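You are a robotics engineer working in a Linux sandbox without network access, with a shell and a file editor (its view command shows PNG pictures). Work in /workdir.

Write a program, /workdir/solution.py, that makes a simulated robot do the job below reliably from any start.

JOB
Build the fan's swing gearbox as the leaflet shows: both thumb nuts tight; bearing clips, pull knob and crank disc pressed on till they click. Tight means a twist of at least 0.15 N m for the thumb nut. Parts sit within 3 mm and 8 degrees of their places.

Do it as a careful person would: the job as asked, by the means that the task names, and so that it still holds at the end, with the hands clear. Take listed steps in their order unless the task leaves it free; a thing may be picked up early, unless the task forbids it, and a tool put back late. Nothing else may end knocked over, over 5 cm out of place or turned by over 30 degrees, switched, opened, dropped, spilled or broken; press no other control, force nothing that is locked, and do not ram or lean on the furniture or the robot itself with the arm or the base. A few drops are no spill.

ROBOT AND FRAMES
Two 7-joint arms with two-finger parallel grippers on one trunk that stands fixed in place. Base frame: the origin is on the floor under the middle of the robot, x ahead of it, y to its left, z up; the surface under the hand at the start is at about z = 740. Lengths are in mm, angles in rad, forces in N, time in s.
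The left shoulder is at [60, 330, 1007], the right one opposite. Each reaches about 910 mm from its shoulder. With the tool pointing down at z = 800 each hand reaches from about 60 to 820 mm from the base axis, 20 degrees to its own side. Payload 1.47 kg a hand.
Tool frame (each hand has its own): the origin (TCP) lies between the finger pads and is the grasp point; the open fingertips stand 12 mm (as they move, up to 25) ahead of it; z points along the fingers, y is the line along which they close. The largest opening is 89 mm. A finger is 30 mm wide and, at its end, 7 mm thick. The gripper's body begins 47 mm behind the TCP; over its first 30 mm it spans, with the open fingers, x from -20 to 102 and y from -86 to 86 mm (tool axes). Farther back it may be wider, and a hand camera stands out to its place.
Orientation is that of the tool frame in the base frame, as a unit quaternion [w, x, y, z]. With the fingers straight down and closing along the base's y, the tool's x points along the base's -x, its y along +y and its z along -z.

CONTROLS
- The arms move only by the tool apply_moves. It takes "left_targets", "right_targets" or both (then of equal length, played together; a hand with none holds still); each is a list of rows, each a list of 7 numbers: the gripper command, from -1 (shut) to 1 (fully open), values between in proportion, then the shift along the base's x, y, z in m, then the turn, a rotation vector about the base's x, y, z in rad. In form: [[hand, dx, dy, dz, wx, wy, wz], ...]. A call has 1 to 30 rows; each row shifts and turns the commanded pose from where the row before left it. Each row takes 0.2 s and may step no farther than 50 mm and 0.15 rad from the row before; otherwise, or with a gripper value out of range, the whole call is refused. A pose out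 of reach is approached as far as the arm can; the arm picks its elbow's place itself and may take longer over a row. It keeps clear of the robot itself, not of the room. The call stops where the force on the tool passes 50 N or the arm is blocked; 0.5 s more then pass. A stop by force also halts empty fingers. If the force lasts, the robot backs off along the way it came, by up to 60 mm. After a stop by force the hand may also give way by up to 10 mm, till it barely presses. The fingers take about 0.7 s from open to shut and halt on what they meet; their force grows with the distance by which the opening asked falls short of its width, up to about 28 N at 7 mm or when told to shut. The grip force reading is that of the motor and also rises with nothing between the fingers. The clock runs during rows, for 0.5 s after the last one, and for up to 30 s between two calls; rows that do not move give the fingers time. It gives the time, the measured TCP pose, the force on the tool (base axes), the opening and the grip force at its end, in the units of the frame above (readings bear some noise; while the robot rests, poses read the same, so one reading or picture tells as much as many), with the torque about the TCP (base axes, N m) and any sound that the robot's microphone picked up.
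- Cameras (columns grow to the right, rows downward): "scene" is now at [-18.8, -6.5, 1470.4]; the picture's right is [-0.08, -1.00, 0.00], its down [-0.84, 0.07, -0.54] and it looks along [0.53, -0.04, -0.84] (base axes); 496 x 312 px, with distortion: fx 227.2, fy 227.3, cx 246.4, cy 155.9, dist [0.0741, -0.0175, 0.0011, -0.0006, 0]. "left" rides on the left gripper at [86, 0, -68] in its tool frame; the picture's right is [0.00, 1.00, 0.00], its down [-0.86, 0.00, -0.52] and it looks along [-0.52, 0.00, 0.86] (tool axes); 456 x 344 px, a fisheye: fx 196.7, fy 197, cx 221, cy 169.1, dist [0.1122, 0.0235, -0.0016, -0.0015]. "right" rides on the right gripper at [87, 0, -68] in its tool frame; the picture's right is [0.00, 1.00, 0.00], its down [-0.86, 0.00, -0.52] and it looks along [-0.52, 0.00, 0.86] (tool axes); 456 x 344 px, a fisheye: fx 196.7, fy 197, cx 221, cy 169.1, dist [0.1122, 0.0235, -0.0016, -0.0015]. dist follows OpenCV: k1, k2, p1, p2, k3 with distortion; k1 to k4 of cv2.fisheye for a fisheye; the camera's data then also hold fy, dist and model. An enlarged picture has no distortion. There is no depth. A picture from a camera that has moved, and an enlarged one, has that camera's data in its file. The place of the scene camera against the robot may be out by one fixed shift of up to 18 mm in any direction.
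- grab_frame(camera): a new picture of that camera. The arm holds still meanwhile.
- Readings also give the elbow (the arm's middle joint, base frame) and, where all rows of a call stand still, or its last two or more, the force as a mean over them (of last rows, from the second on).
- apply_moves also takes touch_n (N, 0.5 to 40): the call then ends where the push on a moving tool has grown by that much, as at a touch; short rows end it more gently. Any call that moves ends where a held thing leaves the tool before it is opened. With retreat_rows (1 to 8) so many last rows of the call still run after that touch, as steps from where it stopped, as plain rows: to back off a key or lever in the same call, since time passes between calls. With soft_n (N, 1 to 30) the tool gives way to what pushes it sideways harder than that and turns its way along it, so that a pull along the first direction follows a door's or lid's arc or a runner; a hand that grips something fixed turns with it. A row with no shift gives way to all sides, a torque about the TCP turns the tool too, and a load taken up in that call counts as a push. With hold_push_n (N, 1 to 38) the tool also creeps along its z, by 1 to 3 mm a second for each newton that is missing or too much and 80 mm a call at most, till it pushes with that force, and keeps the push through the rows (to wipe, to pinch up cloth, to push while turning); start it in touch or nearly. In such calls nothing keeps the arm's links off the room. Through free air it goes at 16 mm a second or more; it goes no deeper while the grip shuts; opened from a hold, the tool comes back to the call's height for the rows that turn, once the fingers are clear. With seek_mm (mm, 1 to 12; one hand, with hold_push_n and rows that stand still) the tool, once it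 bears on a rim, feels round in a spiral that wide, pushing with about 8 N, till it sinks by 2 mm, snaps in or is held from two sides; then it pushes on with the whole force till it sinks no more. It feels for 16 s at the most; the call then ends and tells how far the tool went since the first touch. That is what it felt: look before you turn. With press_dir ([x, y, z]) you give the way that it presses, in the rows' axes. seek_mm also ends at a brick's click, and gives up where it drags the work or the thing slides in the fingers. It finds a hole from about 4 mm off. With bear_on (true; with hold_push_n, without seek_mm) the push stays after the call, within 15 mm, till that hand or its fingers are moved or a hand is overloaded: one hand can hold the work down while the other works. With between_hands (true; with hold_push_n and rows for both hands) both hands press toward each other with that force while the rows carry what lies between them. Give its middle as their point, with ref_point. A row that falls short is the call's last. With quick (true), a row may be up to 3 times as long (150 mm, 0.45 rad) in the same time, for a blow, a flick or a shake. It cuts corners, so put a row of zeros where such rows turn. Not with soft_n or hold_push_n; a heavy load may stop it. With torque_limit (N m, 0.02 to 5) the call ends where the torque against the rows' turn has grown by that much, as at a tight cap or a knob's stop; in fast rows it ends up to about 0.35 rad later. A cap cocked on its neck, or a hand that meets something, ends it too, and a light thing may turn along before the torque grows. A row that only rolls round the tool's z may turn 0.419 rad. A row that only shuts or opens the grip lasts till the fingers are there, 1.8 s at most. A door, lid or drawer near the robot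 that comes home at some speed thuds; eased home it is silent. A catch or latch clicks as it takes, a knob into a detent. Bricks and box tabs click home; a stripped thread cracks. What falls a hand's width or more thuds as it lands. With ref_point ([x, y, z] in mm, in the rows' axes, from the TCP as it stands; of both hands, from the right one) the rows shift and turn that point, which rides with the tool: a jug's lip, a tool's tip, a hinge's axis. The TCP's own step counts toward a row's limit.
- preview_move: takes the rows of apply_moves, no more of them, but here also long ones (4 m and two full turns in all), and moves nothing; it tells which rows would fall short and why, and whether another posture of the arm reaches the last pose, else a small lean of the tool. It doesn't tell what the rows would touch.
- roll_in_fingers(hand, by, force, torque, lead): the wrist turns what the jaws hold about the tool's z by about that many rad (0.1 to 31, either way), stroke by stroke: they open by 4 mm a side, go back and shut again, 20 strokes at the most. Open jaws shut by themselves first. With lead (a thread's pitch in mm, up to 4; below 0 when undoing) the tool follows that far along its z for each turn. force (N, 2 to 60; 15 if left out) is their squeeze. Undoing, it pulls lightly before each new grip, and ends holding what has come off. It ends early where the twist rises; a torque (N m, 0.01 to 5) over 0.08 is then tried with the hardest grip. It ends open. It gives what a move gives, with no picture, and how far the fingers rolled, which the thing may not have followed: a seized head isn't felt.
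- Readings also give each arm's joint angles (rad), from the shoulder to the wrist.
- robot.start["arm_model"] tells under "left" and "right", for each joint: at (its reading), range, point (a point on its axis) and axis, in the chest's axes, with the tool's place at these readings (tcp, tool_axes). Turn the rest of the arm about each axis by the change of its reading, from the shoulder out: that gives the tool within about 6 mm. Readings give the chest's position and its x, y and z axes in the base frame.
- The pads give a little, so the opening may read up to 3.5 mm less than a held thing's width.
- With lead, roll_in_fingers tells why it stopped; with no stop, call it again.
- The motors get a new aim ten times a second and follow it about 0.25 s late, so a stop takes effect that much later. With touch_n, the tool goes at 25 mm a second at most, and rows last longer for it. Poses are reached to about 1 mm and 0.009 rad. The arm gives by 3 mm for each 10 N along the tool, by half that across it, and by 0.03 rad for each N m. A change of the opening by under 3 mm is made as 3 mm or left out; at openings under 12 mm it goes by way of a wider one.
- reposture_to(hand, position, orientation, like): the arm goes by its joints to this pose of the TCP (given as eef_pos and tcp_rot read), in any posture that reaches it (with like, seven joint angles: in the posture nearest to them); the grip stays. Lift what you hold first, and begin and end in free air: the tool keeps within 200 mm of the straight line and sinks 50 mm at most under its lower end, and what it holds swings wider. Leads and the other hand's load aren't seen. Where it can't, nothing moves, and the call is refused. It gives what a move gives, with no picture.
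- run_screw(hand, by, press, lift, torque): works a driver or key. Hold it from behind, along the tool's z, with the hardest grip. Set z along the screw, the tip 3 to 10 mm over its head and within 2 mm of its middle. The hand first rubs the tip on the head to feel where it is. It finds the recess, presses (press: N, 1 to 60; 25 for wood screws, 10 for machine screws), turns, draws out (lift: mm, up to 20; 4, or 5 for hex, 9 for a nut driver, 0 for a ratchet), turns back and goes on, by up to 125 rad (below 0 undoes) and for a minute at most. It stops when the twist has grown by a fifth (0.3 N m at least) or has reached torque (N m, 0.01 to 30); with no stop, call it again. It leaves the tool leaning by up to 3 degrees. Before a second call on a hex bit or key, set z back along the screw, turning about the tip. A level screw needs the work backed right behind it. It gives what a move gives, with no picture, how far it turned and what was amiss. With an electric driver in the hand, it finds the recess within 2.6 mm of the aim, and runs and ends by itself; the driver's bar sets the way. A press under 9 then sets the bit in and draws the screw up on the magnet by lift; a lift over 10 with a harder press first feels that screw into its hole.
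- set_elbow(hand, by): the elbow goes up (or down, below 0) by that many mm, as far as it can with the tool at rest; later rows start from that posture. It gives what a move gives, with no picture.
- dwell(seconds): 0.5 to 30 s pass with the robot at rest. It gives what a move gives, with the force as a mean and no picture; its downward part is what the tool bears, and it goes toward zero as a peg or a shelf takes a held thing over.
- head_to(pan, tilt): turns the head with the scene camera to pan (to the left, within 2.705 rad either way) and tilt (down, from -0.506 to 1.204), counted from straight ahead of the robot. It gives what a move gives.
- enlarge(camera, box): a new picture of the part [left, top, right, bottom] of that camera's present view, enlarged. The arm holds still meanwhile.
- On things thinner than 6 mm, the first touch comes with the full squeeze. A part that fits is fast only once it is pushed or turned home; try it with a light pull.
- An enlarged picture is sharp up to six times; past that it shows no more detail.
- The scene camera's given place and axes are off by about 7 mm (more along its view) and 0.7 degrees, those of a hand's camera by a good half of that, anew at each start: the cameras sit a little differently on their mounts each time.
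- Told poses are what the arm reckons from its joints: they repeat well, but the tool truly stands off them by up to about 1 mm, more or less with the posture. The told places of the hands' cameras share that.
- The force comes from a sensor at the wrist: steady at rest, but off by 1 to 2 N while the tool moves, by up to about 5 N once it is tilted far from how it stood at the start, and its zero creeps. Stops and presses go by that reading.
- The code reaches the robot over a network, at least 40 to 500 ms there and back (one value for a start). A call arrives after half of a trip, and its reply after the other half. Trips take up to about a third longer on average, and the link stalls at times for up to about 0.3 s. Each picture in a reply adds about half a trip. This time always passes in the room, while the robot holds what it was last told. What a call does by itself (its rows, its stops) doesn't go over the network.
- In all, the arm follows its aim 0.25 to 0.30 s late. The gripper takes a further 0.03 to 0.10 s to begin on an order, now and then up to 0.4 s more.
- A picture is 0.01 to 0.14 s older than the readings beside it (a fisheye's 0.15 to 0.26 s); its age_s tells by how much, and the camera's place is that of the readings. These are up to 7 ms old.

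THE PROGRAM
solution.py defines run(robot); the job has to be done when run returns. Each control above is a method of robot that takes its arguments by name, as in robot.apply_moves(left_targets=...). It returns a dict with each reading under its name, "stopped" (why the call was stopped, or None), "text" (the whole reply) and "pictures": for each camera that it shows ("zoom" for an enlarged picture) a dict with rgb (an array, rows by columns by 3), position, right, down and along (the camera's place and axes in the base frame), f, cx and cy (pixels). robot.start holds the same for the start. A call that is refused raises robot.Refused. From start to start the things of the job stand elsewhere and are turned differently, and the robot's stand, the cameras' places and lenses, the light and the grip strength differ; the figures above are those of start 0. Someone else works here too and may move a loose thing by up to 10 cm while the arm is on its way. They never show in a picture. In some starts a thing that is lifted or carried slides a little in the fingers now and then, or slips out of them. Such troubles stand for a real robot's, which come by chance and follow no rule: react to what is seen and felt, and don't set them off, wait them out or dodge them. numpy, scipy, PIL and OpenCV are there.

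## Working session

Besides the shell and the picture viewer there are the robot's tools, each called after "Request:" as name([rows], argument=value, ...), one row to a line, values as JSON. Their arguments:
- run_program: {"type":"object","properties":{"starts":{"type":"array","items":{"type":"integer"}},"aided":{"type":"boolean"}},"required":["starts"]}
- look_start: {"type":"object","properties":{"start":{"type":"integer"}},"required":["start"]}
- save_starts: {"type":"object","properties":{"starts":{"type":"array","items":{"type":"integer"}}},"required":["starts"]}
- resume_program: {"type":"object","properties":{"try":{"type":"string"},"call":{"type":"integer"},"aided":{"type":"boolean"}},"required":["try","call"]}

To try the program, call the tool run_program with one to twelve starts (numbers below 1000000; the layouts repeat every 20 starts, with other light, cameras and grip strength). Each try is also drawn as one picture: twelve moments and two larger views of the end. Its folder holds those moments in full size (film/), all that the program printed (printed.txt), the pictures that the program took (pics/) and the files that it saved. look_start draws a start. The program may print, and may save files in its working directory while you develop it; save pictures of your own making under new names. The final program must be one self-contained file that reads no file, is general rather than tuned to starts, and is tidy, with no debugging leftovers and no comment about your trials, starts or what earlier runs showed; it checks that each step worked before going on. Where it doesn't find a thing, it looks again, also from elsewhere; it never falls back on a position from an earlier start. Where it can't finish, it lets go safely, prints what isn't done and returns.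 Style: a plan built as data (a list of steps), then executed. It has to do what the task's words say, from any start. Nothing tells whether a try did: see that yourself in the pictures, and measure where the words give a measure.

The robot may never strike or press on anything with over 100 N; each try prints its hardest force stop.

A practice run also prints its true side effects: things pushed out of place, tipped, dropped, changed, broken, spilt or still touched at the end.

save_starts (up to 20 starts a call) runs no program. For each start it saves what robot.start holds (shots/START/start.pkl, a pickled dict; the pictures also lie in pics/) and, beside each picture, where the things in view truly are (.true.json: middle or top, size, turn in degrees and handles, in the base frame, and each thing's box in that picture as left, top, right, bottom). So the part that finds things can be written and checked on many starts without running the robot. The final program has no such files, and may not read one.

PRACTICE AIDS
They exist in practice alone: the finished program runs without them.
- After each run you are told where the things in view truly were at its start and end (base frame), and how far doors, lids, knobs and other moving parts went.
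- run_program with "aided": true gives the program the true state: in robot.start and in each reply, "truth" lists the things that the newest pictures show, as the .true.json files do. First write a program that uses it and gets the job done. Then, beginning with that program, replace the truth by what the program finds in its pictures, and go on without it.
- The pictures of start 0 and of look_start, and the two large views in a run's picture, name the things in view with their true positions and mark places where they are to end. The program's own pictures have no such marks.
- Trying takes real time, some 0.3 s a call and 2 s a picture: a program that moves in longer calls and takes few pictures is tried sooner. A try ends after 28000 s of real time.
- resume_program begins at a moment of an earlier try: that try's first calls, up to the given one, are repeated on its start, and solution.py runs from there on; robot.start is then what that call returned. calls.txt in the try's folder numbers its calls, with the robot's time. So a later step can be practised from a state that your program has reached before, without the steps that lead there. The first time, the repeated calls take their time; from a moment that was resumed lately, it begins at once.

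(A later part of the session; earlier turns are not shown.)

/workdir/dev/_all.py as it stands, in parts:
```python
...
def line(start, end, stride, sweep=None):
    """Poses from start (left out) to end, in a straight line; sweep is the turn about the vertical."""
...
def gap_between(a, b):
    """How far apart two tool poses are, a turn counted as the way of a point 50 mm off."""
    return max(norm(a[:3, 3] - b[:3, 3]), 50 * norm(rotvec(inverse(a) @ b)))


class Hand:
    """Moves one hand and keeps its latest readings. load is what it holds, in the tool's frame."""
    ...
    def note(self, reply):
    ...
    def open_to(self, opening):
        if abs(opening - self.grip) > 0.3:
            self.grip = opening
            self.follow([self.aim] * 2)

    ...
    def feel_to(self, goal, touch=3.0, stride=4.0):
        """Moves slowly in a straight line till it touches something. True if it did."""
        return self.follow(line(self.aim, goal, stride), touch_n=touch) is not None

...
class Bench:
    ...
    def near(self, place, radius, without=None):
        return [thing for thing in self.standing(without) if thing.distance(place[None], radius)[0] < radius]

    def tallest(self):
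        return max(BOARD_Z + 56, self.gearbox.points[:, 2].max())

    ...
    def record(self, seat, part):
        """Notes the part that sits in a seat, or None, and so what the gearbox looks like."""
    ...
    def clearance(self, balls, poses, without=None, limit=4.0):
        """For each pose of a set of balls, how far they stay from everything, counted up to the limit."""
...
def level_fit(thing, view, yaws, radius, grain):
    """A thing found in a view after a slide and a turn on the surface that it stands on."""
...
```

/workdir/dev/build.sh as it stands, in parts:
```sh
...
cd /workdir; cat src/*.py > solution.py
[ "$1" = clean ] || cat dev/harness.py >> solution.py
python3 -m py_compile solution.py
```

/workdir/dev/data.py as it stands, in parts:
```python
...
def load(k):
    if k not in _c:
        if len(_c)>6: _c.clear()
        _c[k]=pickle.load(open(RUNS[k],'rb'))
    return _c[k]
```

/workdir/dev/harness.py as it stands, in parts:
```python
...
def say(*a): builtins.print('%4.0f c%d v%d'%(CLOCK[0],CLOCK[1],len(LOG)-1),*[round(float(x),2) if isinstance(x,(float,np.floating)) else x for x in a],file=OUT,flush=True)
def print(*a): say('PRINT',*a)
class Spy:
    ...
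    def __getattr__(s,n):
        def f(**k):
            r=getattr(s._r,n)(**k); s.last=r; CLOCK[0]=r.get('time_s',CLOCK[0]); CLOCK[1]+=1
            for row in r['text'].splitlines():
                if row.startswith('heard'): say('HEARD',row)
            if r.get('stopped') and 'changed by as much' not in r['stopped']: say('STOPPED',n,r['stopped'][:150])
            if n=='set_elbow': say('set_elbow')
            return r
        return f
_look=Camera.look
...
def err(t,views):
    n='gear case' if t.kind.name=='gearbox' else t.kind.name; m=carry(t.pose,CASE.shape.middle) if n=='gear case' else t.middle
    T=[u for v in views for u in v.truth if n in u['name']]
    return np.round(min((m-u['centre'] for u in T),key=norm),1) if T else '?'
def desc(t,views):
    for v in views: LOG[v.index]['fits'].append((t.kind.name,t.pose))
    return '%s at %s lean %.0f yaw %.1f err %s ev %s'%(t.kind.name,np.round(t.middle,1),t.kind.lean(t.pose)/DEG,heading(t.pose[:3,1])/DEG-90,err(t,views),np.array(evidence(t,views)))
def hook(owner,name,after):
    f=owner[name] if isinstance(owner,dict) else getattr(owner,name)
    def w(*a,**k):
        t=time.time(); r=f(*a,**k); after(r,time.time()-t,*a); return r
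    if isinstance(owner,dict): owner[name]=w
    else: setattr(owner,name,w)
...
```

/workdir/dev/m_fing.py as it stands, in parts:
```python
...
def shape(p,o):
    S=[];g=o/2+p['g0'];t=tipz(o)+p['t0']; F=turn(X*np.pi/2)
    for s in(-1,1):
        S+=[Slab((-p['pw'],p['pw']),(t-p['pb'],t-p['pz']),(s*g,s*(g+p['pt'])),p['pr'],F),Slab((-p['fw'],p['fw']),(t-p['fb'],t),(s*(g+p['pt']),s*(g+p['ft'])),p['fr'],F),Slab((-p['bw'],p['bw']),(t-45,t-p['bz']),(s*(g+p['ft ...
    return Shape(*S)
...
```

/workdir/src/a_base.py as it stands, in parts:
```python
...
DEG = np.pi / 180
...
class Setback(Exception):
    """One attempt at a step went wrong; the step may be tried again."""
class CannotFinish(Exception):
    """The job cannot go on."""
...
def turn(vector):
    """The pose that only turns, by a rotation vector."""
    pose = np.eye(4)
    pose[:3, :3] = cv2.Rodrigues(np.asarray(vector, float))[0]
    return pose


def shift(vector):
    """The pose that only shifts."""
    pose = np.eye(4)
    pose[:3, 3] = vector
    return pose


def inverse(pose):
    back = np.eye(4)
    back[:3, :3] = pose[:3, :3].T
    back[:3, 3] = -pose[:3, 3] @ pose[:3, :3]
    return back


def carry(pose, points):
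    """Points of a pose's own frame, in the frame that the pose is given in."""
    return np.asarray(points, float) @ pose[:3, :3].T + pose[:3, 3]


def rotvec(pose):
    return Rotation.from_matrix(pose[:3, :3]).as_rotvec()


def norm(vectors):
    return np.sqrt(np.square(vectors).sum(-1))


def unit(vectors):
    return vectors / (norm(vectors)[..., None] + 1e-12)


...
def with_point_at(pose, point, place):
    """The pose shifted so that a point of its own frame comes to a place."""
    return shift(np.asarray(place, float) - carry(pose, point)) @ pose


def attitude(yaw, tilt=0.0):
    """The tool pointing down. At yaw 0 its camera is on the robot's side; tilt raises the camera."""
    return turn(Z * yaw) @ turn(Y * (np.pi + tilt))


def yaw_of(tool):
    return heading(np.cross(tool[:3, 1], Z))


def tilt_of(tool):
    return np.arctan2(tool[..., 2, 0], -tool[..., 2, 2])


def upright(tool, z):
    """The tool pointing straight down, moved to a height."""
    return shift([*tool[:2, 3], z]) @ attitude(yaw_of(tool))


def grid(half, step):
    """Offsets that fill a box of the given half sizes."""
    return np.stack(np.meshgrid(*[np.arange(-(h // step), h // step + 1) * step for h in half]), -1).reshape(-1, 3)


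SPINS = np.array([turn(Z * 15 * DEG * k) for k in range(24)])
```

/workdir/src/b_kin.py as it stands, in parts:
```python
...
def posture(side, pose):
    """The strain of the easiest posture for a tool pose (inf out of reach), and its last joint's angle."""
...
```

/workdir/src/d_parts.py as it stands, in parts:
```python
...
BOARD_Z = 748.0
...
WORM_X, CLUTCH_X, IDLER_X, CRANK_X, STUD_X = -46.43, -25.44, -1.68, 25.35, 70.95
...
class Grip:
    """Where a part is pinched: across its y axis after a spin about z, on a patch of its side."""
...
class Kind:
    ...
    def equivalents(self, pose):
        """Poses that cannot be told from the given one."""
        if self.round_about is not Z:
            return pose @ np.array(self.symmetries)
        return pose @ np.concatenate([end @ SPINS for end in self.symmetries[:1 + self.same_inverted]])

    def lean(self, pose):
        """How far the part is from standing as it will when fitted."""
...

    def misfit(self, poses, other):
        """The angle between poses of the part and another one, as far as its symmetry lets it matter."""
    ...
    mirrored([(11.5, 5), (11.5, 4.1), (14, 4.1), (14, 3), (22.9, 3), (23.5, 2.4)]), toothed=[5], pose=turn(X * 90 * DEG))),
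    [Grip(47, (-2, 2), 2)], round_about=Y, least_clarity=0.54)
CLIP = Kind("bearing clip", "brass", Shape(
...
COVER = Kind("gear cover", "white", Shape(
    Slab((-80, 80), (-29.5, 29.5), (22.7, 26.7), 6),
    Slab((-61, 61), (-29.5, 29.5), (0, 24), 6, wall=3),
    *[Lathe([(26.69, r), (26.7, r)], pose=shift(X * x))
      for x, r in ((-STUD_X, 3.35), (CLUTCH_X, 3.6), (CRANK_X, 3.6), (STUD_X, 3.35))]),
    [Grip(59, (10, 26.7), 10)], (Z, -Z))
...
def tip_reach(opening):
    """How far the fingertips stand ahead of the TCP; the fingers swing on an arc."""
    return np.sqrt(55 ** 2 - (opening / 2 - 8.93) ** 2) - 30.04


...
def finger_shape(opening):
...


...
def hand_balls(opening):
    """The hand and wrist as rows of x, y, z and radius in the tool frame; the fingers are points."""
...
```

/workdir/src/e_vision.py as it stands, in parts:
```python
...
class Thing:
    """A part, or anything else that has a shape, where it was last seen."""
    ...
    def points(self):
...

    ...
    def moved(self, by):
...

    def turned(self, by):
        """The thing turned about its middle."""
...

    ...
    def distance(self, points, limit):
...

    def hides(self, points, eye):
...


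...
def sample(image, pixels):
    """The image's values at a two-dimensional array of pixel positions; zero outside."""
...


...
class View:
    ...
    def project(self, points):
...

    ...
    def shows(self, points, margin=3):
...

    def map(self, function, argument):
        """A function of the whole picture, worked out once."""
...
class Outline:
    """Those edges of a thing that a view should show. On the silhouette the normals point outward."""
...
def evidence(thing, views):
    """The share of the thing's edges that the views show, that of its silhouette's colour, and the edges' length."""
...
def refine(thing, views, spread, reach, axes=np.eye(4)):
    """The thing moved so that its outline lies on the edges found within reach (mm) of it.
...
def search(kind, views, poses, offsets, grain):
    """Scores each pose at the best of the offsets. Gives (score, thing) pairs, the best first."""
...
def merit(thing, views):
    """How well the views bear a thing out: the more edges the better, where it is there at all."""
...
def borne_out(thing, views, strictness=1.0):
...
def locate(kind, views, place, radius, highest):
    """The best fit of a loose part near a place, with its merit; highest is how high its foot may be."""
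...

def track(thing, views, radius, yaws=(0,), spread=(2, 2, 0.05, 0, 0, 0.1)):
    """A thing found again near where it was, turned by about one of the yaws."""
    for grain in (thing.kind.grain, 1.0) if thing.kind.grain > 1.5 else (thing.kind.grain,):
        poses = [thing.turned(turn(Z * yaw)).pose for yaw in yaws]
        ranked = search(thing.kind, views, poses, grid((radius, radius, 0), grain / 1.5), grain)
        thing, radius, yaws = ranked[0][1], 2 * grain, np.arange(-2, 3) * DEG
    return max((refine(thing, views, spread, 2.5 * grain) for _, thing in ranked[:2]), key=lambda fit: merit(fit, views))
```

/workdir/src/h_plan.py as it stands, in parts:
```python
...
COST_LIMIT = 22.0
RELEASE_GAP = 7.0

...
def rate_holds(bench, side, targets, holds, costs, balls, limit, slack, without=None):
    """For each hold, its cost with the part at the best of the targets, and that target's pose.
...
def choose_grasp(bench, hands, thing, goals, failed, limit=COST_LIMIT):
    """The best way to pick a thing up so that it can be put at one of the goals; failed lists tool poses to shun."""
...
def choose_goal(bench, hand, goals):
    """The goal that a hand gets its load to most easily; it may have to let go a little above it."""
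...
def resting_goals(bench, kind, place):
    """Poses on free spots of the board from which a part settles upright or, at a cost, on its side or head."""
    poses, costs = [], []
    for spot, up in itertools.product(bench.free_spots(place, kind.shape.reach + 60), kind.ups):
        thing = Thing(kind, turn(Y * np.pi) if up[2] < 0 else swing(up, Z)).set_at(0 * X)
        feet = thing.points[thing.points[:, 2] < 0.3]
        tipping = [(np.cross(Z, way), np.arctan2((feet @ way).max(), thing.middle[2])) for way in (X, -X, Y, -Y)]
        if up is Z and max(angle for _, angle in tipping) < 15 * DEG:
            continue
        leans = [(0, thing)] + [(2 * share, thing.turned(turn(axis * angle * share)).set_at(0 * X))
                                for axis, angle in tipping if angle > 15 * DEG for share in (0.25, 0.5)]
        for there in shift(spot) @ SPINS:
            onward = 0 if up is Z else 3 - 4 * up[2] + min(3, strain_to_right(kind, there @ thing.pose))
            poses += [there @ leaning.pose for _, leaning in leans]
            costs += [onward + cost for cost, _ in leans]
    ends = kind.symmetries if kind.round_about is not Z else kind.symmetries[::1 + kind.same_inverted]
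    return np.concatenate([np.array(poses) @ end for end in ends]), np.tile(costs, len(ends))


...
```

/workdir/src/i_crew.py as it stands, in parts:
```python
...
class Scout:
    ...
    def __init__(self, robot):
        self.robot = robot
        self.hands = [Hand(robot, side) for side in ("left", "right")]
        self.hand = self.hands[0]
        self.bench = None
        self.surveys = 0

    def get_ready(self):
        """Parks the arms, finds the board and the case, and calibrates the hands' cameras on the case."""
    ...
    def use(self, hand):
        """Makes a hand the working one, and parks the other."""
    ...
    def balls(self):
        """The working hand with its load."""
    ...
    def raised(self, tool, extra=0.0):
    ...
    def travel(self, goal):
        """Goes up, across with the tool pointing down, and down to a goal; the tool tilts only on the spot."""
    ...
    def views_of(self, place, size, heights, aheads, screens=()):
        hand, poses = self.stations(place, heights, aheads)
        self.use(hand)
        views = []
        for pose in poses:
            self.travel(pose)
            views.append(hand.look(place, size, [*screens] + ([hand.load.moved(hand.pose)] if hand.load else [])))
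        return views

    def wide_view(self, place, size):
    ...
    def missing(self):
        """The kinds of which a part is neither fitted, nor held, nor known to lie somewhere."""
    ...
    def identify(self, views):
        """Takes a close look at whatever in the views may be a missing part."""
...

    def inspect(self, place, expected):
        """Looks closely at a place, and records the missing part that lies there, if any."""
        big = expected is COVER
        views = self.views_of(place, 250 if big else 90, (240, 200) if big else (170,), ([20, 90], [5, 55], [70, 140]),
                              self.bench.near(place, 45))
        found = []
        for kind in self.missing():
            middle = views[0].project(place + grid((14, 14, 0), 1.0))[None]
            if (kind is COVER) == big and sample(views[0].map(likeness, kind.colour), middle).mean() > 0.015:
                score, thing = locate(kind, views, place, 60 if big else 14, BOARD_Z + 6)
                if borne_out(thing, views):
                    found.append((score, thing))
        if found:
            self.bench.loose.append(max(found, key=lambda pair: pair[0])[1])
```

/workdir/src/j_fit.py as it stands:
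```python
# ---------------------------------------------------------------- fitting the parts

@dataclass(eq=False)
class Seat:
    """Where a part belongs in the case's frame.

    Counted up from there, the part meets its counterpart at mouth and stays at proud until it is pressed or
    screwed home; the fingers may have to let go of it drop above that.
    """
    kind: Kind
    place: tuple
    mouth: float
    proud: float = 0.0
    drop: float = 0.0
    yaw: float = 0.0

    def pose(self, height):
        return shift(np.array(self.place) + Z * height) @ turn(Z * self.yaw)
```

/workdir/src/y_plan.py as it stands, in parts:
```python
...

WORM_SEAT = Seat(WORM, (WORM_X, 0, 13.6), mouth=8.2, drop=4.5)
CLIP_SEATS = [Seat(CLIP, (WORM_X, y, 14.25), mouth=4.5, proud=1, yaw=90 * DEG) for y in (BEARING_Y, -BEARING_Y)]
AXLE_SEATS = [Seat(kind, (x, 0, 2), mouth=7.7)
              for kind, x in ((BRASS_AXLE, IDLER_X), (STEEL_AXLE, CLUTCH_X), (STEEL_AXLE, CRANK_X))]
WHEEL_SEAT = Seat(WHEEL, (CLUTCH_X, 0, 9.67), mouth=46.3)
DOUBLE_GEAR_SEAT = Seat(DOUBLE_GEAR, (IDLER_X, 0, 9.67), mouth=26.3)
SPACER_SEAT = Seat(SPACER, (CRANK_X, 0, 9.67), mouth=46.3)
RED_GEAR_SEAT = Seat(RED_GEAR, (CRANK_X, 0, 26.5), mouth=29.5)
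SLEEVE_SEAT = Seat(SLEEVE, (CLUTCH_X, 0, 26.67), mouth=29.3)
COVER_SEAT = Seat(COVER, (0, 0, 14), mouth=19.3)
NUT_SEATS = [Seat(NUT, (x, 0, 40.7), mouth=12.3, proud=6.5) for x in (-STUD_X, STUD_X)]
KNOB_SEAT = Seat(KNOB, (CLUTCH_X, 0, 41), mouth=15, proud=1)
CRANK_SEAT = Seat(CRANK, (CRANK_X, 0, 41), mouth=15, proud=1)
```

```bash
cd /workdir; cat > dev/ed.py <<'EOF'
def sub(p,a,b):
    p='/workdir/'+p; s=open(p).read(); assert s.count(a)==1,(p,a,s.count(a)); open(p,'w').write(s.replace(a,b))
def between(p,a,b,new):
    """replace from marker a up to (not including) marker b (None: end)"""
    p='/workdir/'+p; s=open(p).read(); assert s.count(a)==1,(p,a,s.count(a)); i=s.index(a); j=s.index(b,i+1) if b else len(s); open(p,'w').write(s[:i]+new+s[j:])
EOF
python3 - <<'EOF'
exec(open('/workdir/dev/ed.py').read())
sub('src/h_plan.py',"RELEASE_GAP = 7.0","RELEASE_GAP = 5.0")
sub('src/h_plan.py',"onward = 0 if up is Z else 3 - 4 * up[2]","onward = 0 if up is Z else 8 - 4 * up[2]")
sub('src/y_plan.py',"drop=4.5","drop=5.5")
sub('src/y_plan.py',"(CLUTCH_X, 0, 9.67), mouth=46.3)","(CLUTCH_X, 0, 9.67), mouth=46.3, drop=4)")
sub('src/d_parts.py',"[Grip(47, (-2, 2), 2)]","[Grip(47, (-2, 2), 2), Grip(10, (-0.5, 0.5), 8, 90 * DEG)]")
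sub('src/i_crew.py',"        self.surveys = 0\n","        self.surveys = 0\n        self.last_place = None\n")
sub('src/i_crew.py','''            views.append(hand.look(place, size, [*screens] + ([hand.load.moved(hand.pose)] if hand.load else [])))
        return views
''','''            views.append(self.look(place, size, screens))
        return views

    def look(self, place, size, screens=()):
        hand = self.hand
        return hand.look(place, size, [*screens] + ([hand.load.moved(hand.pose)] if hand.load else []))
''')
between('src/i_crew.py',"    def inspect(",None,'''    def inspect(self, place, expected, radius=14):
        """Looks closely at a place, and records the missing part that lies there, if any."""
        bench, big = self.bench, expected is COVER
        views = self.views_of(place, 250 if big else 62 + 2 * radius, (240, 200) if big else (170,),
                              ([20, 90], [5, 55], [70, 140]), bench.near(place, 45))
        highest = bench.tallest() if bench.gearbox.distance(place[None], 9)[0] < 8 else BOARD_Z + 6
        found = []
        for kind in sorted(self.missing(), key=lambda kind: kind is not expected):
            middle = views[0].project(place + grid((14, 14, 0), 1.0))[None]
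            if kind is expected or (kind is COVER) == big and sample(views[0].map(likeness, kind.colour), middle).mean() > 0.05:
                score, thing = locate(kind, views, place, 60 if big else radius, highest)
                if borne_out(thing, views) and all(other.distance(thing.middle[None], 2)[0] > 1 for other in bench.loose):
                    found.append((score, thing))
                    if kind is expected and borne_out(thing, views, 1.3):
                        break
        if found:
            bench.loose.append(max(found, key=lambda pair: pair[0])[1])

    def review(self, place):
        """Brings the record of all that lies round a place up to date."""
        bench = self.bench
        view = self.wide_view(place, 300)
        if view.shows(bench.gearbox.middle, 60):
            self.find_gearbox(view)
        for thing in [thing for thing in bench.loose if view.shows(thing.points).all()]:
            if not borne_out(track(thing, [view], 2), [view], 0.7):
                bench.loose.remove(thing)
        self.identify([view])

    def find_gearbox(self, view):
        gearbox = self.bench.gearbox
        for aside in (None, 0 * X, 90 * Y, -90 * Y, 80 * X, -80 * X):
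            if aside is None:
                seen = track(gearbox, [view], 8)
            else:
                view = self.wide_view(gearbox.middle + aside, 380)
                seen = level_fit(gearbox.moved(shift(aside)), view, np.arange(0, 360, 5) * DEG, 120, 2.0)
            if borne_out(seen, [view]):
                gearbox.pose = seen.pose
                return
        raise CannotFinish("the gearbox is nowhere in sight")

    def find(self, kind):
        """A loose part of a kind. If none is known it is looked for, first where the hand last was."""
        looks = [lambda: self.inspect(self.last_place, kind, 22), lambda: self.review(self.last_place)] + [self.survey] * 3
        for look in looks[2 * (self.last_place is None):] + [None]:
            known = [thing for thing in self.bench.loose if thing.kind is kind]
            if known:
                return min(known, key=lambda thing: norm(thing.middle - self.hand.pose[:3, 3]))
            if look:
                look()
        raise CannotFinish(f"the {kind.name} is nowhere in sight")

    def spot(self, thing, place, tool):
        """Finds a thing again, looking down on a place of it with the hand turned as in a tool pose."""
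        hand = self.hand
        self.last_place = place
        level = self.raised(upright(tool, place[2] + 50))
        for x, y in ((70, 0), (30, 0), (20, 100), (20, -100), (0, 0)):
            pose = with_point_at(level, [x, y, level[2, 3] - place[2]], place)
            if (posture(hand.side, pose)[0] < 6 and self.bench.clearance(self.balls(), pose)[0] > 3
                    and not (hand.load and hand.load.hides(carry(inverse(pose), [place]), hand.mount[:3, 3])[0])):
                self.travel(pose)
                self.glance(thing, 7, (2, 2, 0.05, 0, 0, 0.1))
                return
        raise Setback(f"there is no good view of the {thing.kind.name}")

    def glance(self, thing, radius=3, spread=(0.5, 0.5, 0.5, 0, 0, 0.02)):
        """Finds a thing again from where the hand is."""
        bench = self.bench
        view = self.look(thing.middle, 1.9 * thing.kind.shape.reach + 30, bench.near(thing.middle, 45, thing))
        if Outline(view, thing).lengths.sum() < 2.5 * thing.kind.shape.reach and radius < 5:
            return
        seen = track(thing, [view], radius, spread)
        if not borne_out(seen, [view], 0.75):
            bench.loose = [other for other in bench.loose if other is not thing]
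            raise Setback(f"the {thing.kind.name} is not where it was")
        thing.pose = seen.pose


''')
between('src/e_vision.py',"def track(",None,'''def track(thing, views, radius, spread=(2, 2, 0.05, 0, 0, 0.1)):
    """A thing found again where it was or, if that fits clearly better, after a slide of up to radius."""
    stayed = refine(thing, views, spread, 2)
    grain = thing.kind.grain
    start = search(thing.kind, views, [thing.pose], grid((radius, radius, 0), grain / 1.5), grain)[0][1]
    if norm(start.middle - stayed.middle) < grain + 0.5:
        return stayed
    slid = refine(start, views, spread, 2.5 * grain)
    return slid if 0.8 * merit(slid, views) > merit(stayed, views) else stayed


''')
EOF
cat >> src/j_fit.py <<'EOF'
class Fitter(Scout):
    """Carries out the steps of the job."""

    NUDGES = [(0, 0), (1.3, 0), (-1.3, 0), (0, 1.3), (0, -1.3), (2.6, 0), (-2.6, 0), (1.5, 1.5), (-1.5, -1.5)]

    def __init__(self, robot):
        super().__init__(robot)
        self.failed_picks = []

    def fit(self, seat):
        """Puts a part in its seat, by way of a free spot on the board if it has to be turned over first."""
        bench = self.bench
        for _ in range(5):
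            thing = self.find(seat.kind)
            if not self.sits(thing, seat):
                grasp = choose_grasp(bench, self.hands, thing, self.seat_goals(seat), self.failed_picks)
                if grasp.cost > 7:
                    goals = resting_goals(bench, seat.kind, thing.middle)
                    detour = choose_grasp(bench, self.hands, thing, goals, self.failed_picks, grasp.cost - 4 * bool(grasp.hand))
                    if detour.hand:
                        self.pick(thing, detour)
                        self.set_down()
                        continue
                if not grasp.hand:
                    bench.loose.remove(thing)
                    self.last_place = thing.middle
                    raise Setback(f"there is no way to grip the {seat.kind.name}")
                self.pick(thing, grasp)
                self.insert(seat)
            bench.loose = [other for other in bench.loose if other is not thing]
            self.measure(seat)
            return
        raise Setback(f"the {seat.kind.name} does not come to lie so that it can be fitted")

    def seat_goals(self, seat):
        poses = seat.kind.equivalents(self.bench.gearbox.pose @ seat.pose(seat.proud + seat.drop))
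        return poses, np.zeros(len(poses))

    def sits(self, thing, seat):
        """Whether a part is in a seat, pressed or screwed home or not."""
        home = Thing(seat.kind, self.bench.gearbox.pose @ seat.pose(0))
        miss = thing.middle - home.middle
        return norm(miss[:2]) < 2.5 and -2 < miss[2] < seat.proud + 2 and seat.kind.misfit(thing.pose, home.pose) < 7 * DEG

    def pick(self, thing, grasp):
        hand = grasp.hand
        self.use(hand)
        hand.open_to(grasp.opening)
        thing.pose = grasp.part
        tool = thing.pose @ grasp.hold
        self.failed_picks.append(tool)
        self.spot(thing, thing.middle, tool)
        way_out = unit(Z - tool[:3, 1] * tool[2, 1])
        tips = carry(tool, finger_shape(grasp.opening).points)[:, 2].min()
        over = shift(way_out * (thing.points[:, 2].max() + 4 - tips))
        self.lower_to(over @ thing.pose @ grasp.hold)
        self.glance(thing)
        tool = thing.pose @ grasp.hold
        if hand.feel_to(tool):
            if gap_between(hand.pose, tool) > 2:
                raise Setback(f"the fingers met something on their way to the {thing.kind.name}")
            hand.follow([shift(Z * 1.2) @ hand.aim])
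        hand.open_to(max(grasp.width - 7, 0))
        if not -3.5 < hand.opening - grasp.width < 1.5:
            hand.open_to(grasp.opening)
            raise Setback(f"the fingers did not shut on the {thing.kind.name}")
        hand.load = Thing(thing.kind, inverse(grasp.hold))
        hand.load = hand.load.moved(shift((carry(inverse(hand.pose), thing.middle) - hand.load.middle) * [1, 0, 1]))
        self.bench.loose.remove(thing)
        hand.follow(line(hand.aim, shift(way_out * 15) @ hand.aim, 4))
        self.travel(self.raised(hand.aim))
        self.check_load()
        self.failed_picks.pop()

    def lower_to(self, tool):
        """Goes over a pose and comes down to it by feel."""
        self.travel(self.raised(tool))
        if gap_between(self.hand.aim, tool) > 0.1 and self.hand.feel_to(tool, stride=5):
            raise Setback("something is in the way of the hand")

    def check_load(self):
        """Measures how the part lies in the fingers, where it may have slid."""
        hand = self.hand
        held = hand.load.moved(hand.pose)
        views = [hand.look(held.middle, 2 * held.kind.shape.reach + 25)]
        seen = refine(held, views, [0.4, 0.2, 0.5, 0.003, 0.02, 0.003], 1.5, hand.pose)
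        pitches = np.arange(-30, 31, 6) * DEG
        offsets = grid((9, 0, 12), held.kind.grain) @ hand.pose[:3, :3].T
        start = search(held.kind, views, [held.turned(turn(hand.pose[:3, 1] * pitch)).pose for pitch in pitches], offsets, held.kind.grain)[0][1]
        slid = refine(start, views, [2, 0.2, 2, 0.003, 0.1, 0.003], 2, hand.pose)
        self.debug_load = (held, seen, slid, views)
        hand.load = seen.moved(inverse(hand.pose))

    def release(self):
        hand = self.hand
        self.last_place = hand.load.moved(hand.pose).middle
        hand.load = None
        hand.open_to(hand.opening + RELEASE_GAP)
        hand.follow(line(hand.aim, shift(Z * 10) @ hand.aim, 5))
        self.travel(self.raised(hand.aim))

    def set_down(self):
        """Puts the held part on a free spot of the board, upright if it can."""
        hand = self.hand
        goal = choose_goal(self.bench, hand, resting_goals(self.bench, hand.load.kind, hand.pose[:3, 3]))
        self.last_place = goal[:3, 3]
        self.lower_to(shift(Z * 14) @ goal @ inverse(hand.load.pose))
        self.check_load()
        hand.feel_to(shift(-Z * 2) @ goal @ inverse(hand.load.pose), touch=2, stride=2)
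        self.release()

    def insert(self, seat):
        """Brings the held part over its seat and lowers it by feel, trying round about if it meets the rim."""
        hand, gearbox = self.hand, self.bench.gearbox
        goal = choose_goal(self.bench, hand, self.seat_goals(seat))
        home = shift(-Z * (seat.proud + seat.drop)) @ inverse(gearbox.pose) @ goal

        def tool(height):
            return gearbox.pose @ shift(Z * height) @ home @ inverse(hand.load.pose)

        def height():
            return hand.pose[2, 3] - tool(0)[2, 3]
        self.spot(gearbox, carry(gearbox.pose, seat.place), tool(0))
        self.travel(self.raised(tool(seat.mouth + 5)))
        self.check_load()
        self.lower_to(tool(seat.mouth + 5))
        self.glance(gearbox)
        self.check_load()
        lowest = seat.proud + seat.drop
        for x, y in self.NUDGES:
            nudge = shift(carry(attitude(yaw_of(hand.pose)), [x, y, 0]))
            hand.follow([shift(Z * (seat.mouth + 3.5 - height())) @ hand.aim] + [nudge @ tool(seat.mouth + 2.5)] * 2)
            hand.feel_to(nudge @ tool(lowest - 2.5), stride=2.5)
            if height() < max(seat.mouth - 6, (seat.mouth + lowest) / 2):
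                break
        else:
            raise Setback(f"the {seat.kind.name} does not go into its seat")
        for _ in range(4):
            if height() > lowest + 1.5:
                eased = shift(hand.force * [0.15, 0.15, 0]) @ hand.aim
                hand.follow([shift(Z) @ eased] * 2)
                hand.feel_to(shift(Z * (lowest - 1.5 - height())) @ eased, touch=5, stride=2.5)
        self.release()

    def measure(self, seat):
        """Looks whether a part is in its seat, records it so, and gives its height over its final place."""
        bench = self.bench
        bench.record(seat, None)
        place = Thing(seat.kind, bench.gearbox.pose @ seat.pose(0)).middle
        self.last_place = place
        views = self.views_of(place, 190 if seat.kind is COVER else 110, (150, 180), ([50, 120],))
        bench.gearbox.pose = track(bench.gearbox, views, 6, (1, 1, 0.5, 0, 0, 0.03)).pose
        for view in views:
            view.screens.append(bench.gearbox)
        offsets = grid((0, 0, 10), 0.5) + Z * 8
        start = search(seat.kind, views, [bench.gearbox.pose @ seat.pose(0)], offsets, seat.kind.grain)[0][1]
        seen = refine(start, views, [0.5, 0.5, 1, 0.03, 0.03, 0.05], 2)
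        self.debug_measure = (seen, views)
        if not self.sits(seen, seat) or evidence(seen, views)[0] < 0.25:
            raise Setback(f"the {seat.kind.name} is not in its seat")
        bench.record(seat, seen.moved(inverse(bench.gearbox.pose)))
        return bench.fitted[seat].pose[2, 3] - seat.place[2]

    def reach_over(self, seat, tips, opening, balls):
        """Brings the fingertips, pointing down, to a height over a seat."""
        bench = self.bench
        hold = shift(Z * (tips + tip_reach(opening))) @ attitude(0)
        targets = bench.gearbox.pose @ seat.pose(0) @ SPINS, np.zeros(len(SPINS))
        rated = [(*rate_holds(bench, hand.side, targets, hold[None], np.array([1.0 * (hand is not self.hand)]), balls, COST_LIMIT, 0), hand)
                 for hand in self.hands]
        cost, poses, hand = min(rated, key=lambda choice: choice[0][0])
        if cost[0] > COST_LIMIT:
            raise Setback(f"no hand gets at the {seat.kind.name}")
        local = inverse(bench.gearbox.pose) @ poses[0] @ hold
        self.use(hand)
        hand.open_to(opening)
        self.spot(bench.gearbox, carry(bench.gearbox.pose, seat.place), bench.gearbox.pose @ local)
        self.travel(self.raised(bench.gearbox.pose @ local))
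        self.glance(bench.gearbox)
        self.lower_to(bench.gearbox.pose @ local)

    def press(self, seat, face, opening=0.0):
        """Presses a part home with the fingertips on its face, harder and harder till it clicks."""
        self.reach_over(seat, face + seat.proud + 4, opening, hand_balls(opening))
        hand = self.hand
        at_rest = hand.force
        hand.sounds.clear()
        hand.feel_to(shift(-Z * 8) @ hand.aim, stride=2)
        for wanted in (10, 17, 24, 30, 36, 40, 42):
            if any("snap" in sound for sound in hand.sounds):
                break
            hand.follow([shift((hand.force - at_rest - Z * wanted) * [0.15, 0.15, 0.3]) @ hand.aim] * 3)
        hand.aim = hand.pose
        self.travel(self.raised(hand.aim))
        self.measure(seat)

    def tighten(self, seat):
        """Screws a nut down till the twist rises."""
        height = self.bench.fitted[seat].pose[2, 3] - seat.place[2]
        self.reach_over(seat, max(height, 0) + 3, 31, hand_balls(31))
        hand = self.hand
        for by in (31, 12):
            reply = hand.note(self.robot.roll_in_fingers(hand=hand.side, by=by, force=20, torque=0.19, lead=1))
            hand.aim, hand.grip = hand.pose, hand.opening
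            if "rose to the torque" in (reply["stopped"] or ""):
                break
        self.travel(self.raised(hand.aim))
        self.measure(seat)

    def recover(self):
        """After a setback: gets the hand free and empty, and looks at what has changed."""
        hand = self.hand
        self.travel(self.raised(hand.aim))
        if self.last_place is not None:
            self.review(self.last_place)
        if hand.load:
            self.set_down()


EOF
cat >> src/y_plan.py <<'EOF'

@dataclass
class Step:
    words: str
    action: callable
    arguments: tuple


PLAN = [
    Step("lay the worm in its bearings", Fitter.fit, (WORM_SEAT,)),
    Step("put on the first bearing clip", Fitter.fit, (CLIP_SEATS[0],)),
    Step("press the first bearing clip home", Fitter.press, (CLIP_SEATS[0], 11.8)),
    Step("put on the second bearing clip", Fitter.fit, (CLIP_SEATS[1],)),
    Step("press the second bearing clip home", Fitter.press, (CLIP_SEATS[1], 11.8)),
    Step("put in the brass axle", Fitter.fit, (AXLE_SEATS[0],)),
    Step("put in the first steel axle", Fitter.fit, (AXLE_SEATS[1],)),
    Step("put in the second steel axle", Fitter.fit, (AXLE_SEATS[2],)),
    Step("put on the worm wheel", Fitter.fit, (WHEEL_SEAT,)),
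    Step("put on the double gear", Fitter.fit, (DOUBLE_GEAR_SEAT,)),
    Step("put on the spacer", Fitter.fit, (SPACER_SEAT,)),
    Step("put on the red gear", Fitter.fit, (RED_GEAR_SEAT,)),
    Step("put on the clutch sleeve", Fitter.fit, (SLEEVE_SEAT,)),
    Step("put on the cover", Fitter.fit, (COVER_SEAT,)),
    Step("put on the first thumb nut", Fitter.fit, (NUT_SEATS[0],)),
    Step("tighten the first thumb nut", Fitter.tighten, (NUT_SEATS[0],)),
    Step("put on the second thumb nut", Fitter.fit, (NUT_SEATS[1],)),
    Step("tighten the second thumb nut", Fitter.tighten, (NUT_SEATS[1],)),
    Step("put on the pull knob", Fitter.fit, (KNOB_SEAT,)),
    Step("press the pull knob home", Fitter.press, (KNOB_SEAT, 28.9)),
    Step("put on the crank disc", Fitter.fit, (CRANK_SEAT,)),
    Step("press the crank disc home", Fitter.press, (CRANK_SEAT, 9.8, 13)),
]


EOF
cat > src/z_run.py <<'EOF'
def carry_out(fitter, step, attempts=3):
    for attempt in range(attempts):
        try:
            if attempt:
                fitter.recover()
            step.action(fitter, *step.arguments)
            return
        except Setback as setback:
            print(f"Trying to {step.words}: {setback}.")
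    raise CannotFinish(f"{attempts} attempts to {step.words} failed")


def run(robot):
    fitter = Fitter(robot)
    to_do = list(PLAN)
    try:
        fitter.get_ready()
        while to_do:
            carry_out(fitter, to_do[0])
            to_do.pop(0)
    except (CannotFinish, Setback, robot.Refused) as trouble:
        print(f"Stopped: {trouble}. Not done: {'; '.join(step.words for step in to_do)}.")
    fitter.travel(fitter.hand.parking)
EOF
python3 - <<'EOF'
exec(open('/workdir/dev/ed.py').read())
sub('dev/harness.py',"#EXTRA\n",'''def pd(p): return '%s yaw %.0f tilt %.0f'%(np.round(p[:3,3],1),yaw_of(p)/DEG,tilt_of(p)/DEG)
def gd(g):
    if not g.hand: return 'none'
    return '%.2f %s w%.0f o%.0f pitch %.0f tip %s tool %s'%(g.cost,g.hand.side,g.width,g.opening,tilt_of(g.hold)/DEG,carry(g.hold,Z*tip_reach(g.width)).round(1),pd(g.part@g.hold))
def incase(h):
    if not CREW.bench: return ''
    p=inverse(CREW.bench.gearbox.pose)@h.pose@(h.load.pose if h.load else shift(Z*tip_reach(h.opening)))
    return ('part %s low %.1f'%(np.round(Thing(h.load.kind,p).middle,1),Thing(h.load.kind,p).lowest)) if h.load else 'tips %s'%np.round(p[:3,3],1)
def rel(a,b,frame): return '%s pitch %.1f'%(np.round((b.middle-a.middle)@frame[:3,:3],1),rotvec(b.pose@inverse(a.pose))@frame[:3,1]/DEG)
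hook(G,'choose_grasp',lambda r,t,*a: say(' grasp',a[2].kind.name,gd(r),'%.1fs'%t))
hook(G,'choose_goal',lambda r,t,*a: say(' goal',pd(r@inverse(a[1].load.pose)),'lean %.0f'%(a[1].load.kind.lean(r)/DEG),'%.1fs'%t))
hook(Hand,'feel_to',lambda r,t,h,goal,*a: say('  feel','TOUCH' if r else 'free',incase(h),'miss',np.round(h.pose[:3,3]-goal[:3,3],1),'F',h.force))
hook(Hand,'open_to',lambda r,t,h,o: abs(h.opening-o)>1 and say('  opening',h.opening,'asked',o))
def _cl(r,t,s):
    held,seen,slid,views=s.debug_load
    for v in views: LOG[v.index]['fits'].append((seen.kind.name,seen.pose))
    say('  load',rel(held,seen,s.hand.pose),np.array(evidence(seen,views)),'err',err(seen,views),'| slid',rel(held,slid,s.hand.pose),np.array(evidence(slid,views)),'%.1fs'%t)
hook(Fitter,'check_load',_cl)
_sits=Fitter.sits
def sits(s,thing,seat):
    r=_sits(s,thing,seat)
    if getattr(s,'debug_measure',[0])[0] is thing:
        v=s.debug_measure[1]; home=Thing(seat.kind,s.bench.gearbox.pose@seat.pose(0)); desc(thing,v)
        say(' MEASURE',seat.kind.name,r,'miss',np.round((thing.middle-home.middle)@s.bench.gearbox.pose[:3,:3],1),'ang %.1f'%(seat.kind.misfit(thing.pose,home.pose)/DEG),'ev',np.array(evidence(thing,v)),'err',err(thing,v))
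    return r
Fitter.sits=sits
_co=carry_out
def carry_out(f,step): say('STEP',step.words,'real %.0f cpu %.0f'%(time.time()-T0,time.process_time())); _co(f,step)
_follow=Hand.follow
def follow(h,path,**k):
    r=_follow(h,path,**k)
    if not k and norm(h.force)>7: say('  force',h.force,incase(h))
    return r
Hand.follow=follow
#EXTRA
''')
sub('dev/harness.py',"            if n=='set_elbow': say('set_elbow')\n","            if n=='set_elbow': say('set_elbow')\n            if n=='roll_in_fingers': say('ROLL',k,[x for x in r['text'].splitlines() if not x.startswith(('left','right','chest','head ','time'))][:4],r[k['hand']+'_ft_torque'])\n")
EOF
dev/build.sh
```

```text
(no output)
```

Request:
run_program(starts=[111,103,106,110], aided=true)

```text
start 111: the program ran to its end; ended at 1129 s after 583 calls; force stops 0; side effects: none; picture: runs/023_start111/film.png
truly, at the start (base frame, mm): steel worm middle [286.0, 251.0, 753.0], turned -95.0 degrees; long steel axle middle [512.0, 259.0, 775.0], turned -90.0 degrees; short brass axle middle [512.0, 171.0, 765.0], turned -90.0 degrees; long steel axle middle [512.0, 215.0, 775.0], turned -90.0 degrees; white worm wheel middle [252.0, 342.0, 756.0], turned 98.0 degrees; yellow double gear middle [561.0, 312.0, 760.0], turned -165.0 degrees; gear spacer middle [306.0, 186.0, 756.0], turned 23.0 degrees; large red gear middle [302.0, -145.0, 757.0], turned -90.0 degrees; clutch sleeve middle [379.0, 84.0, 752.0], turned 151.0 degrees; gear cover middle [525.0, -211.0, 761.0], turned -77.0 degrees; bearing clip middle [264.0, 113.0, 752.0], turned 106.0 degrees; bearing clip middle [499.0, 81.0, 752.0], turned 6.0 degrees; thumb nut middle [331.0, -3.0, 754.0], turned 119.0 degrees; thumb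 nut middle [317.0, 79.0, 754.0], turned -27.0 degrees; pull knob middle [293.0, -93.0, 758.0], turned 144.0 degrees; crank disc middle [229.0, 3.0, 757.0], turned -125.0 degrees
truly, at the end (base frame, mm): steel worm middle [437.0, 46.0, 762.0], turned -90.0 degrees; white worm wheel middle [252.0, 342.0, 756.0], turned 98.0 degrees; yellow double gear middle [561.0, 312.0, 760.0], turned -165.0 degrees; gear spacer middle [306.0, 186.0, 756.0], turned 23.0 degrees; large red gear middle [302.0, -145.0, 757.0], turned -90.0 degrees; clutch sleeve middle [379.0, 84.0, 752.0], turned 151.0 degrees; gear cover middle [525.0, -211.0, 761.0], turned -77.0 degrees; bearing clip middle [264.0, 113.0, 752.0], turned 106.0 degrees; bearing clip middle [499.0, 81.0, 752.0], turned 6.0 degrees; thumb nut middle [331.0, -3.0, 754.0], turned 119.0 degrees; thumb nut middle [317.0, 79.0, 754.0], turned -27.0 degrees; pull knob middle [294.0, -91.0, 758.0], turned 55.0 degrees; crank disc middle [229.0, 3.0, 757.0], turned -125.0 degrees; white plug middle [493.0, 575.0, 746.0], turned 90.0 degrees; red plug middle [493.0, 533.0, 746.0], turned 90.0 degrees; purple plug middle [493.0, 491.0, 746.0], turned 90.0 degrees

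start 103: the program ran to its end; ended at 1326 s after 685 calls; force stops 0; side effects: none; picture: runs/023_start103/film.png
truly, at the start (base frame, mm): steel worm middle [468.0, 38.0, 753.0], turned -139.0 degrees; long steel axle middle [662.0, 259.0, 775.0], turned -90.0 degrees; long steel axle middle [662.0, 215.0, 775.0], turned -90.0 degrees; white worm wheel middle [715.0, 29.0, 756.0], turned 140.0 degrees; yellow double gear middle [514.0, -100.0, 760.0], turned 36.0 degrees; gear spacer middle [614.0, 375.0, 756.0], turned -88.0 degrees; large red gear middle [452.0, -145.0, 757.0], turned -90.0 degrees; clutch sleeve middle [683.0, -36.0, 752.0], turned -146.0 degrees; gear cover middle [609.0, -305.0, 761.0], turned -98.0 degrees; bearing clip middle [414.0, 244.0, 752.0], turned 16.0 degrees; bearing clip middle [554.0, 338.0, 752.0], turned 74.0 degrees; thumb nut middle [515.0, -373.0, 754.0], turned 131.0 degrees; thumb nut middle [390.0, -326.0, 754.0], turned -156.0 degrees; pull knob middle [518.0, -42.0, 758.0], turned 75.0 degrees; crank disc middle [403.0, -103.0, 757.0], turned 3.0 degrees; blue work board middle [552.0, 0.0, 750.0], turned -90.0 degrees
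truly, at the end (base frame, mm): steel worm middle [587.0, 47.0, 762.0], turned -90.0 degrees; long steel axle middle [662.0, 259.0, 775.0], turned -90.0 degrees; white worm wheel middle [715.0, 29.0, 756.0], turned 140.0 degrees; yellow double gear middle [514.0, -100.0, 760.0], turned 36.0 degrees; gear spacer middle [614.0, 375.0, 756.0], turned -88.0 degrees; large red gear middle [452.0, -145.0, 757.0], turned -90.0 degrees; gear cover middle [609.0, -305.0, 761.0], turned -98.0 degrees; bearing clip middle [414.0, 244.0, 752.0], turned 16.0 degrees; bearing clip middle [554.0, 338.0, 752.0], turned 74.0 degrees; thumb nut middle [515.0, -373.0, 754.0], turned 131.0 degrees; thumb nut middle [390.0, -326.0, 754.0], turned -156.0 degrees; pull knob middle [516.0, -41.0, 758.0], turned 165.0 degrees; crank disc middle [403.0, -103.0, 757.0], turned 3.0 degrees; white plug middle [643.0, 575.0, 746.0], turned 90.0 degrees; red plug middle [643.0, 533.0, 746.0], turned 90.0 degrees; purple plug middle [643.0, 491.0, 746.0], turned 90.0 degrees

start 106: the program ran to its end; ended at 1200 s after 624 calls; force stops 0; side effects: none; picture: runs/023_start106/film.png
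truly, at the start (base frame, mm): steel worm middle [476.0, -22.0, 753.0], turned 128.0 degrees; long steel axle middle [662.0, 309.0, 775.0], turned -90.0 degrees; long steel axle middle [662.0, 265.0, 775.0], turned -90.0 degrees; white worm wheel middle [642.0, 403.0, 756.0], turned 34.0 degrees; yellow double gear middle [482.0, 407.0, 760.0], turned -173.0 degrees; gear spacer middle [496.0, 283.0, 756.0], turned 144.0 degrees; large red gear middle [452.0, -95.0, 757.0], turned -90.0 degrees; clutch sleeve middle [408.0, 10.0, 752.0], turned 138.0 degrees; gear cover middle [645.0, -223.0, 761.0], turned 165.0 degrees; bearing clip middle [401.0, -24.0, 752.0], turned -65.0 degrees; bearing clip middle [378.0, 216.0, 752.0], turned -170.0 degrees; thumb nut middle [516.0, -86.0, 754.0], turned -79.0 degrees; thumb nut middle [529.0, -318.0, 754.0], turned -39.0 degrees; pull knob middle [623.0, -68.0, 758.0], turned -35.0 degrees; crank disc middle [666.0, -11.0, 757.0], turned -61.0 degrees; blue work board middle [552.0, 50.0, 750.0], turned -90.0 degrees
truly, at the end (base frame, mm): steel worm middle [586.0, 97.0, 762.0], turned 90.0 degrees; white worm wheel middle [642.0, 403.0, 756.0], turned 34.0 degrees; yellow double gear middle [482.0, 407.0, 760.0], turned -173.0 degrees; gear spacer middle [496.0, 283.0, 756.0], turned 144.0 degrees; large red gear middle [452.0, -95.0, 757.0], turned -90.0 degrees; clutch sleeve middle [408.0, 10.0, 752.0], turned 138.0 degrees; gear cover middle [645.0, -223.0, 761.0], turned 165.0 degrees; bearing clip middle [401.0, -24.0, 752.0], turned -65.0 degrees; bearing clip middle [378.0, 216.0, 752.0], turned -170.0 degrees; thumb nut middle [516.0, -86.0, 754.0], turned -79.0 degrees; thumb nut middle [529.0, -318.0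, 754.0], turned -39.0 degrees; pull knob middle [625.0, -66.0, 758.0], turned 54.0 degrees; crank disc middle [666.0, -11.0, 757.0], turned -61.0 degrees; purple plug middle [643.0, 541.0, 746.0], turned 90.0 degrees; red plug middle [643.0, 583.0, 746.0], turned 90.0 degrees; white plug middle [643.0, 625.0, 746.0], turned 90.0 degrees

start 110: the program ran to its end; ended at 1467 s after 669 calls; force stops 0; side effects: none; picture: runs/023_start110/film.png
truly, at the start (base frame, mm): steel worm middle [337.0, 48.0, 753.0], turned -90.0 degrees; long steel axle middle [612.0, 259.0, 775.0], turned -90.0 degrees; long steel axle middle [612.0, 215.0, 775.0], turned -90.0 degrees; white worm wheel middle [662.0, 128.0, 756.0], turned 10.0 degrees; yellow double gear middle [622.0, 8.0, 760.0], turned -170.0 degrees; gear spacer middle [478.0, 291.0, 756.0], turned -64.0 degrees; large red gear middle [402.0, -145.0, 757.0], turned -90.0 degrees; clutch sleeve middle [482.0, -119.0, 752.0], turned -98.0 degrees; gear cover middle [529.0, -346.0, 761.0], turned -14.0 degrees; bearing clip middle [474.0, -75.0, 752.0], turned 135.0 degrees; bearing clip middle [531.0, 189.0, 752.0], turned 5.0 degrees; thumb nut middle [593.0, 130.0, 754.0], turned 0.0 degrees; thumb nut middle [425.0, -97.0, 754.0], turned -145.0 degrees; pull knob middle [610.0, -80.0, 758.0], turned -84.0 degrees; crank disc middle [360.0, -328.0, 757.0], turned -86.0 degrees; gear case middle [537.0, 0.0, 774.0], turned -90.0 degrees
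truly, at the end (base frame, mm): steel worm middle [537.0, 47.0, 762.0], turned 90.0 degrees; white worm wheel middle [662.0, 128.0, 756.0], turned 10.0 degrees; yellow double gear middle [622.0, 8.0, 760.0], turned -170.0 degrees; gear spacer middle [478.0, 291.0, 756.0], turned -64.0 degrees; large red gear middle [402.0, -145.0, 757.0], turned -90.0 degrees; clutch sleeve middle [482.0, -119.0, 752.0], turned -98.0 degrees; gear cover middle [529.0, -346.0, 761.0], turned -14.0 degrees; bearing clip middle [474.0, -75.0, 752.0], turned 135.0 degrees; bearing clip middle [531.0, 189.0, 752.0], turned 5.0 degrees; thumb nut middle [593.0, 130.0, 754.0], turned 0.0 degrees; thumb nut middle [425.0, -97.0, 754.0], turned -145.0 degrees; pull knob middle [612.0, -80.0, 758.0], turned 6.0 degrees; crank disc middle [360.0, -328.0, 757.0], turned -86.0 degrees; white plug middle [593.0, 575.0, 746.0], turned 90.0 degrees; red plug middle [593.0, 533.0, 746.0], turned 90.0 degrees; purple plug middle [593.0, 491.0, 746.0], turned 90.0 degrees
```

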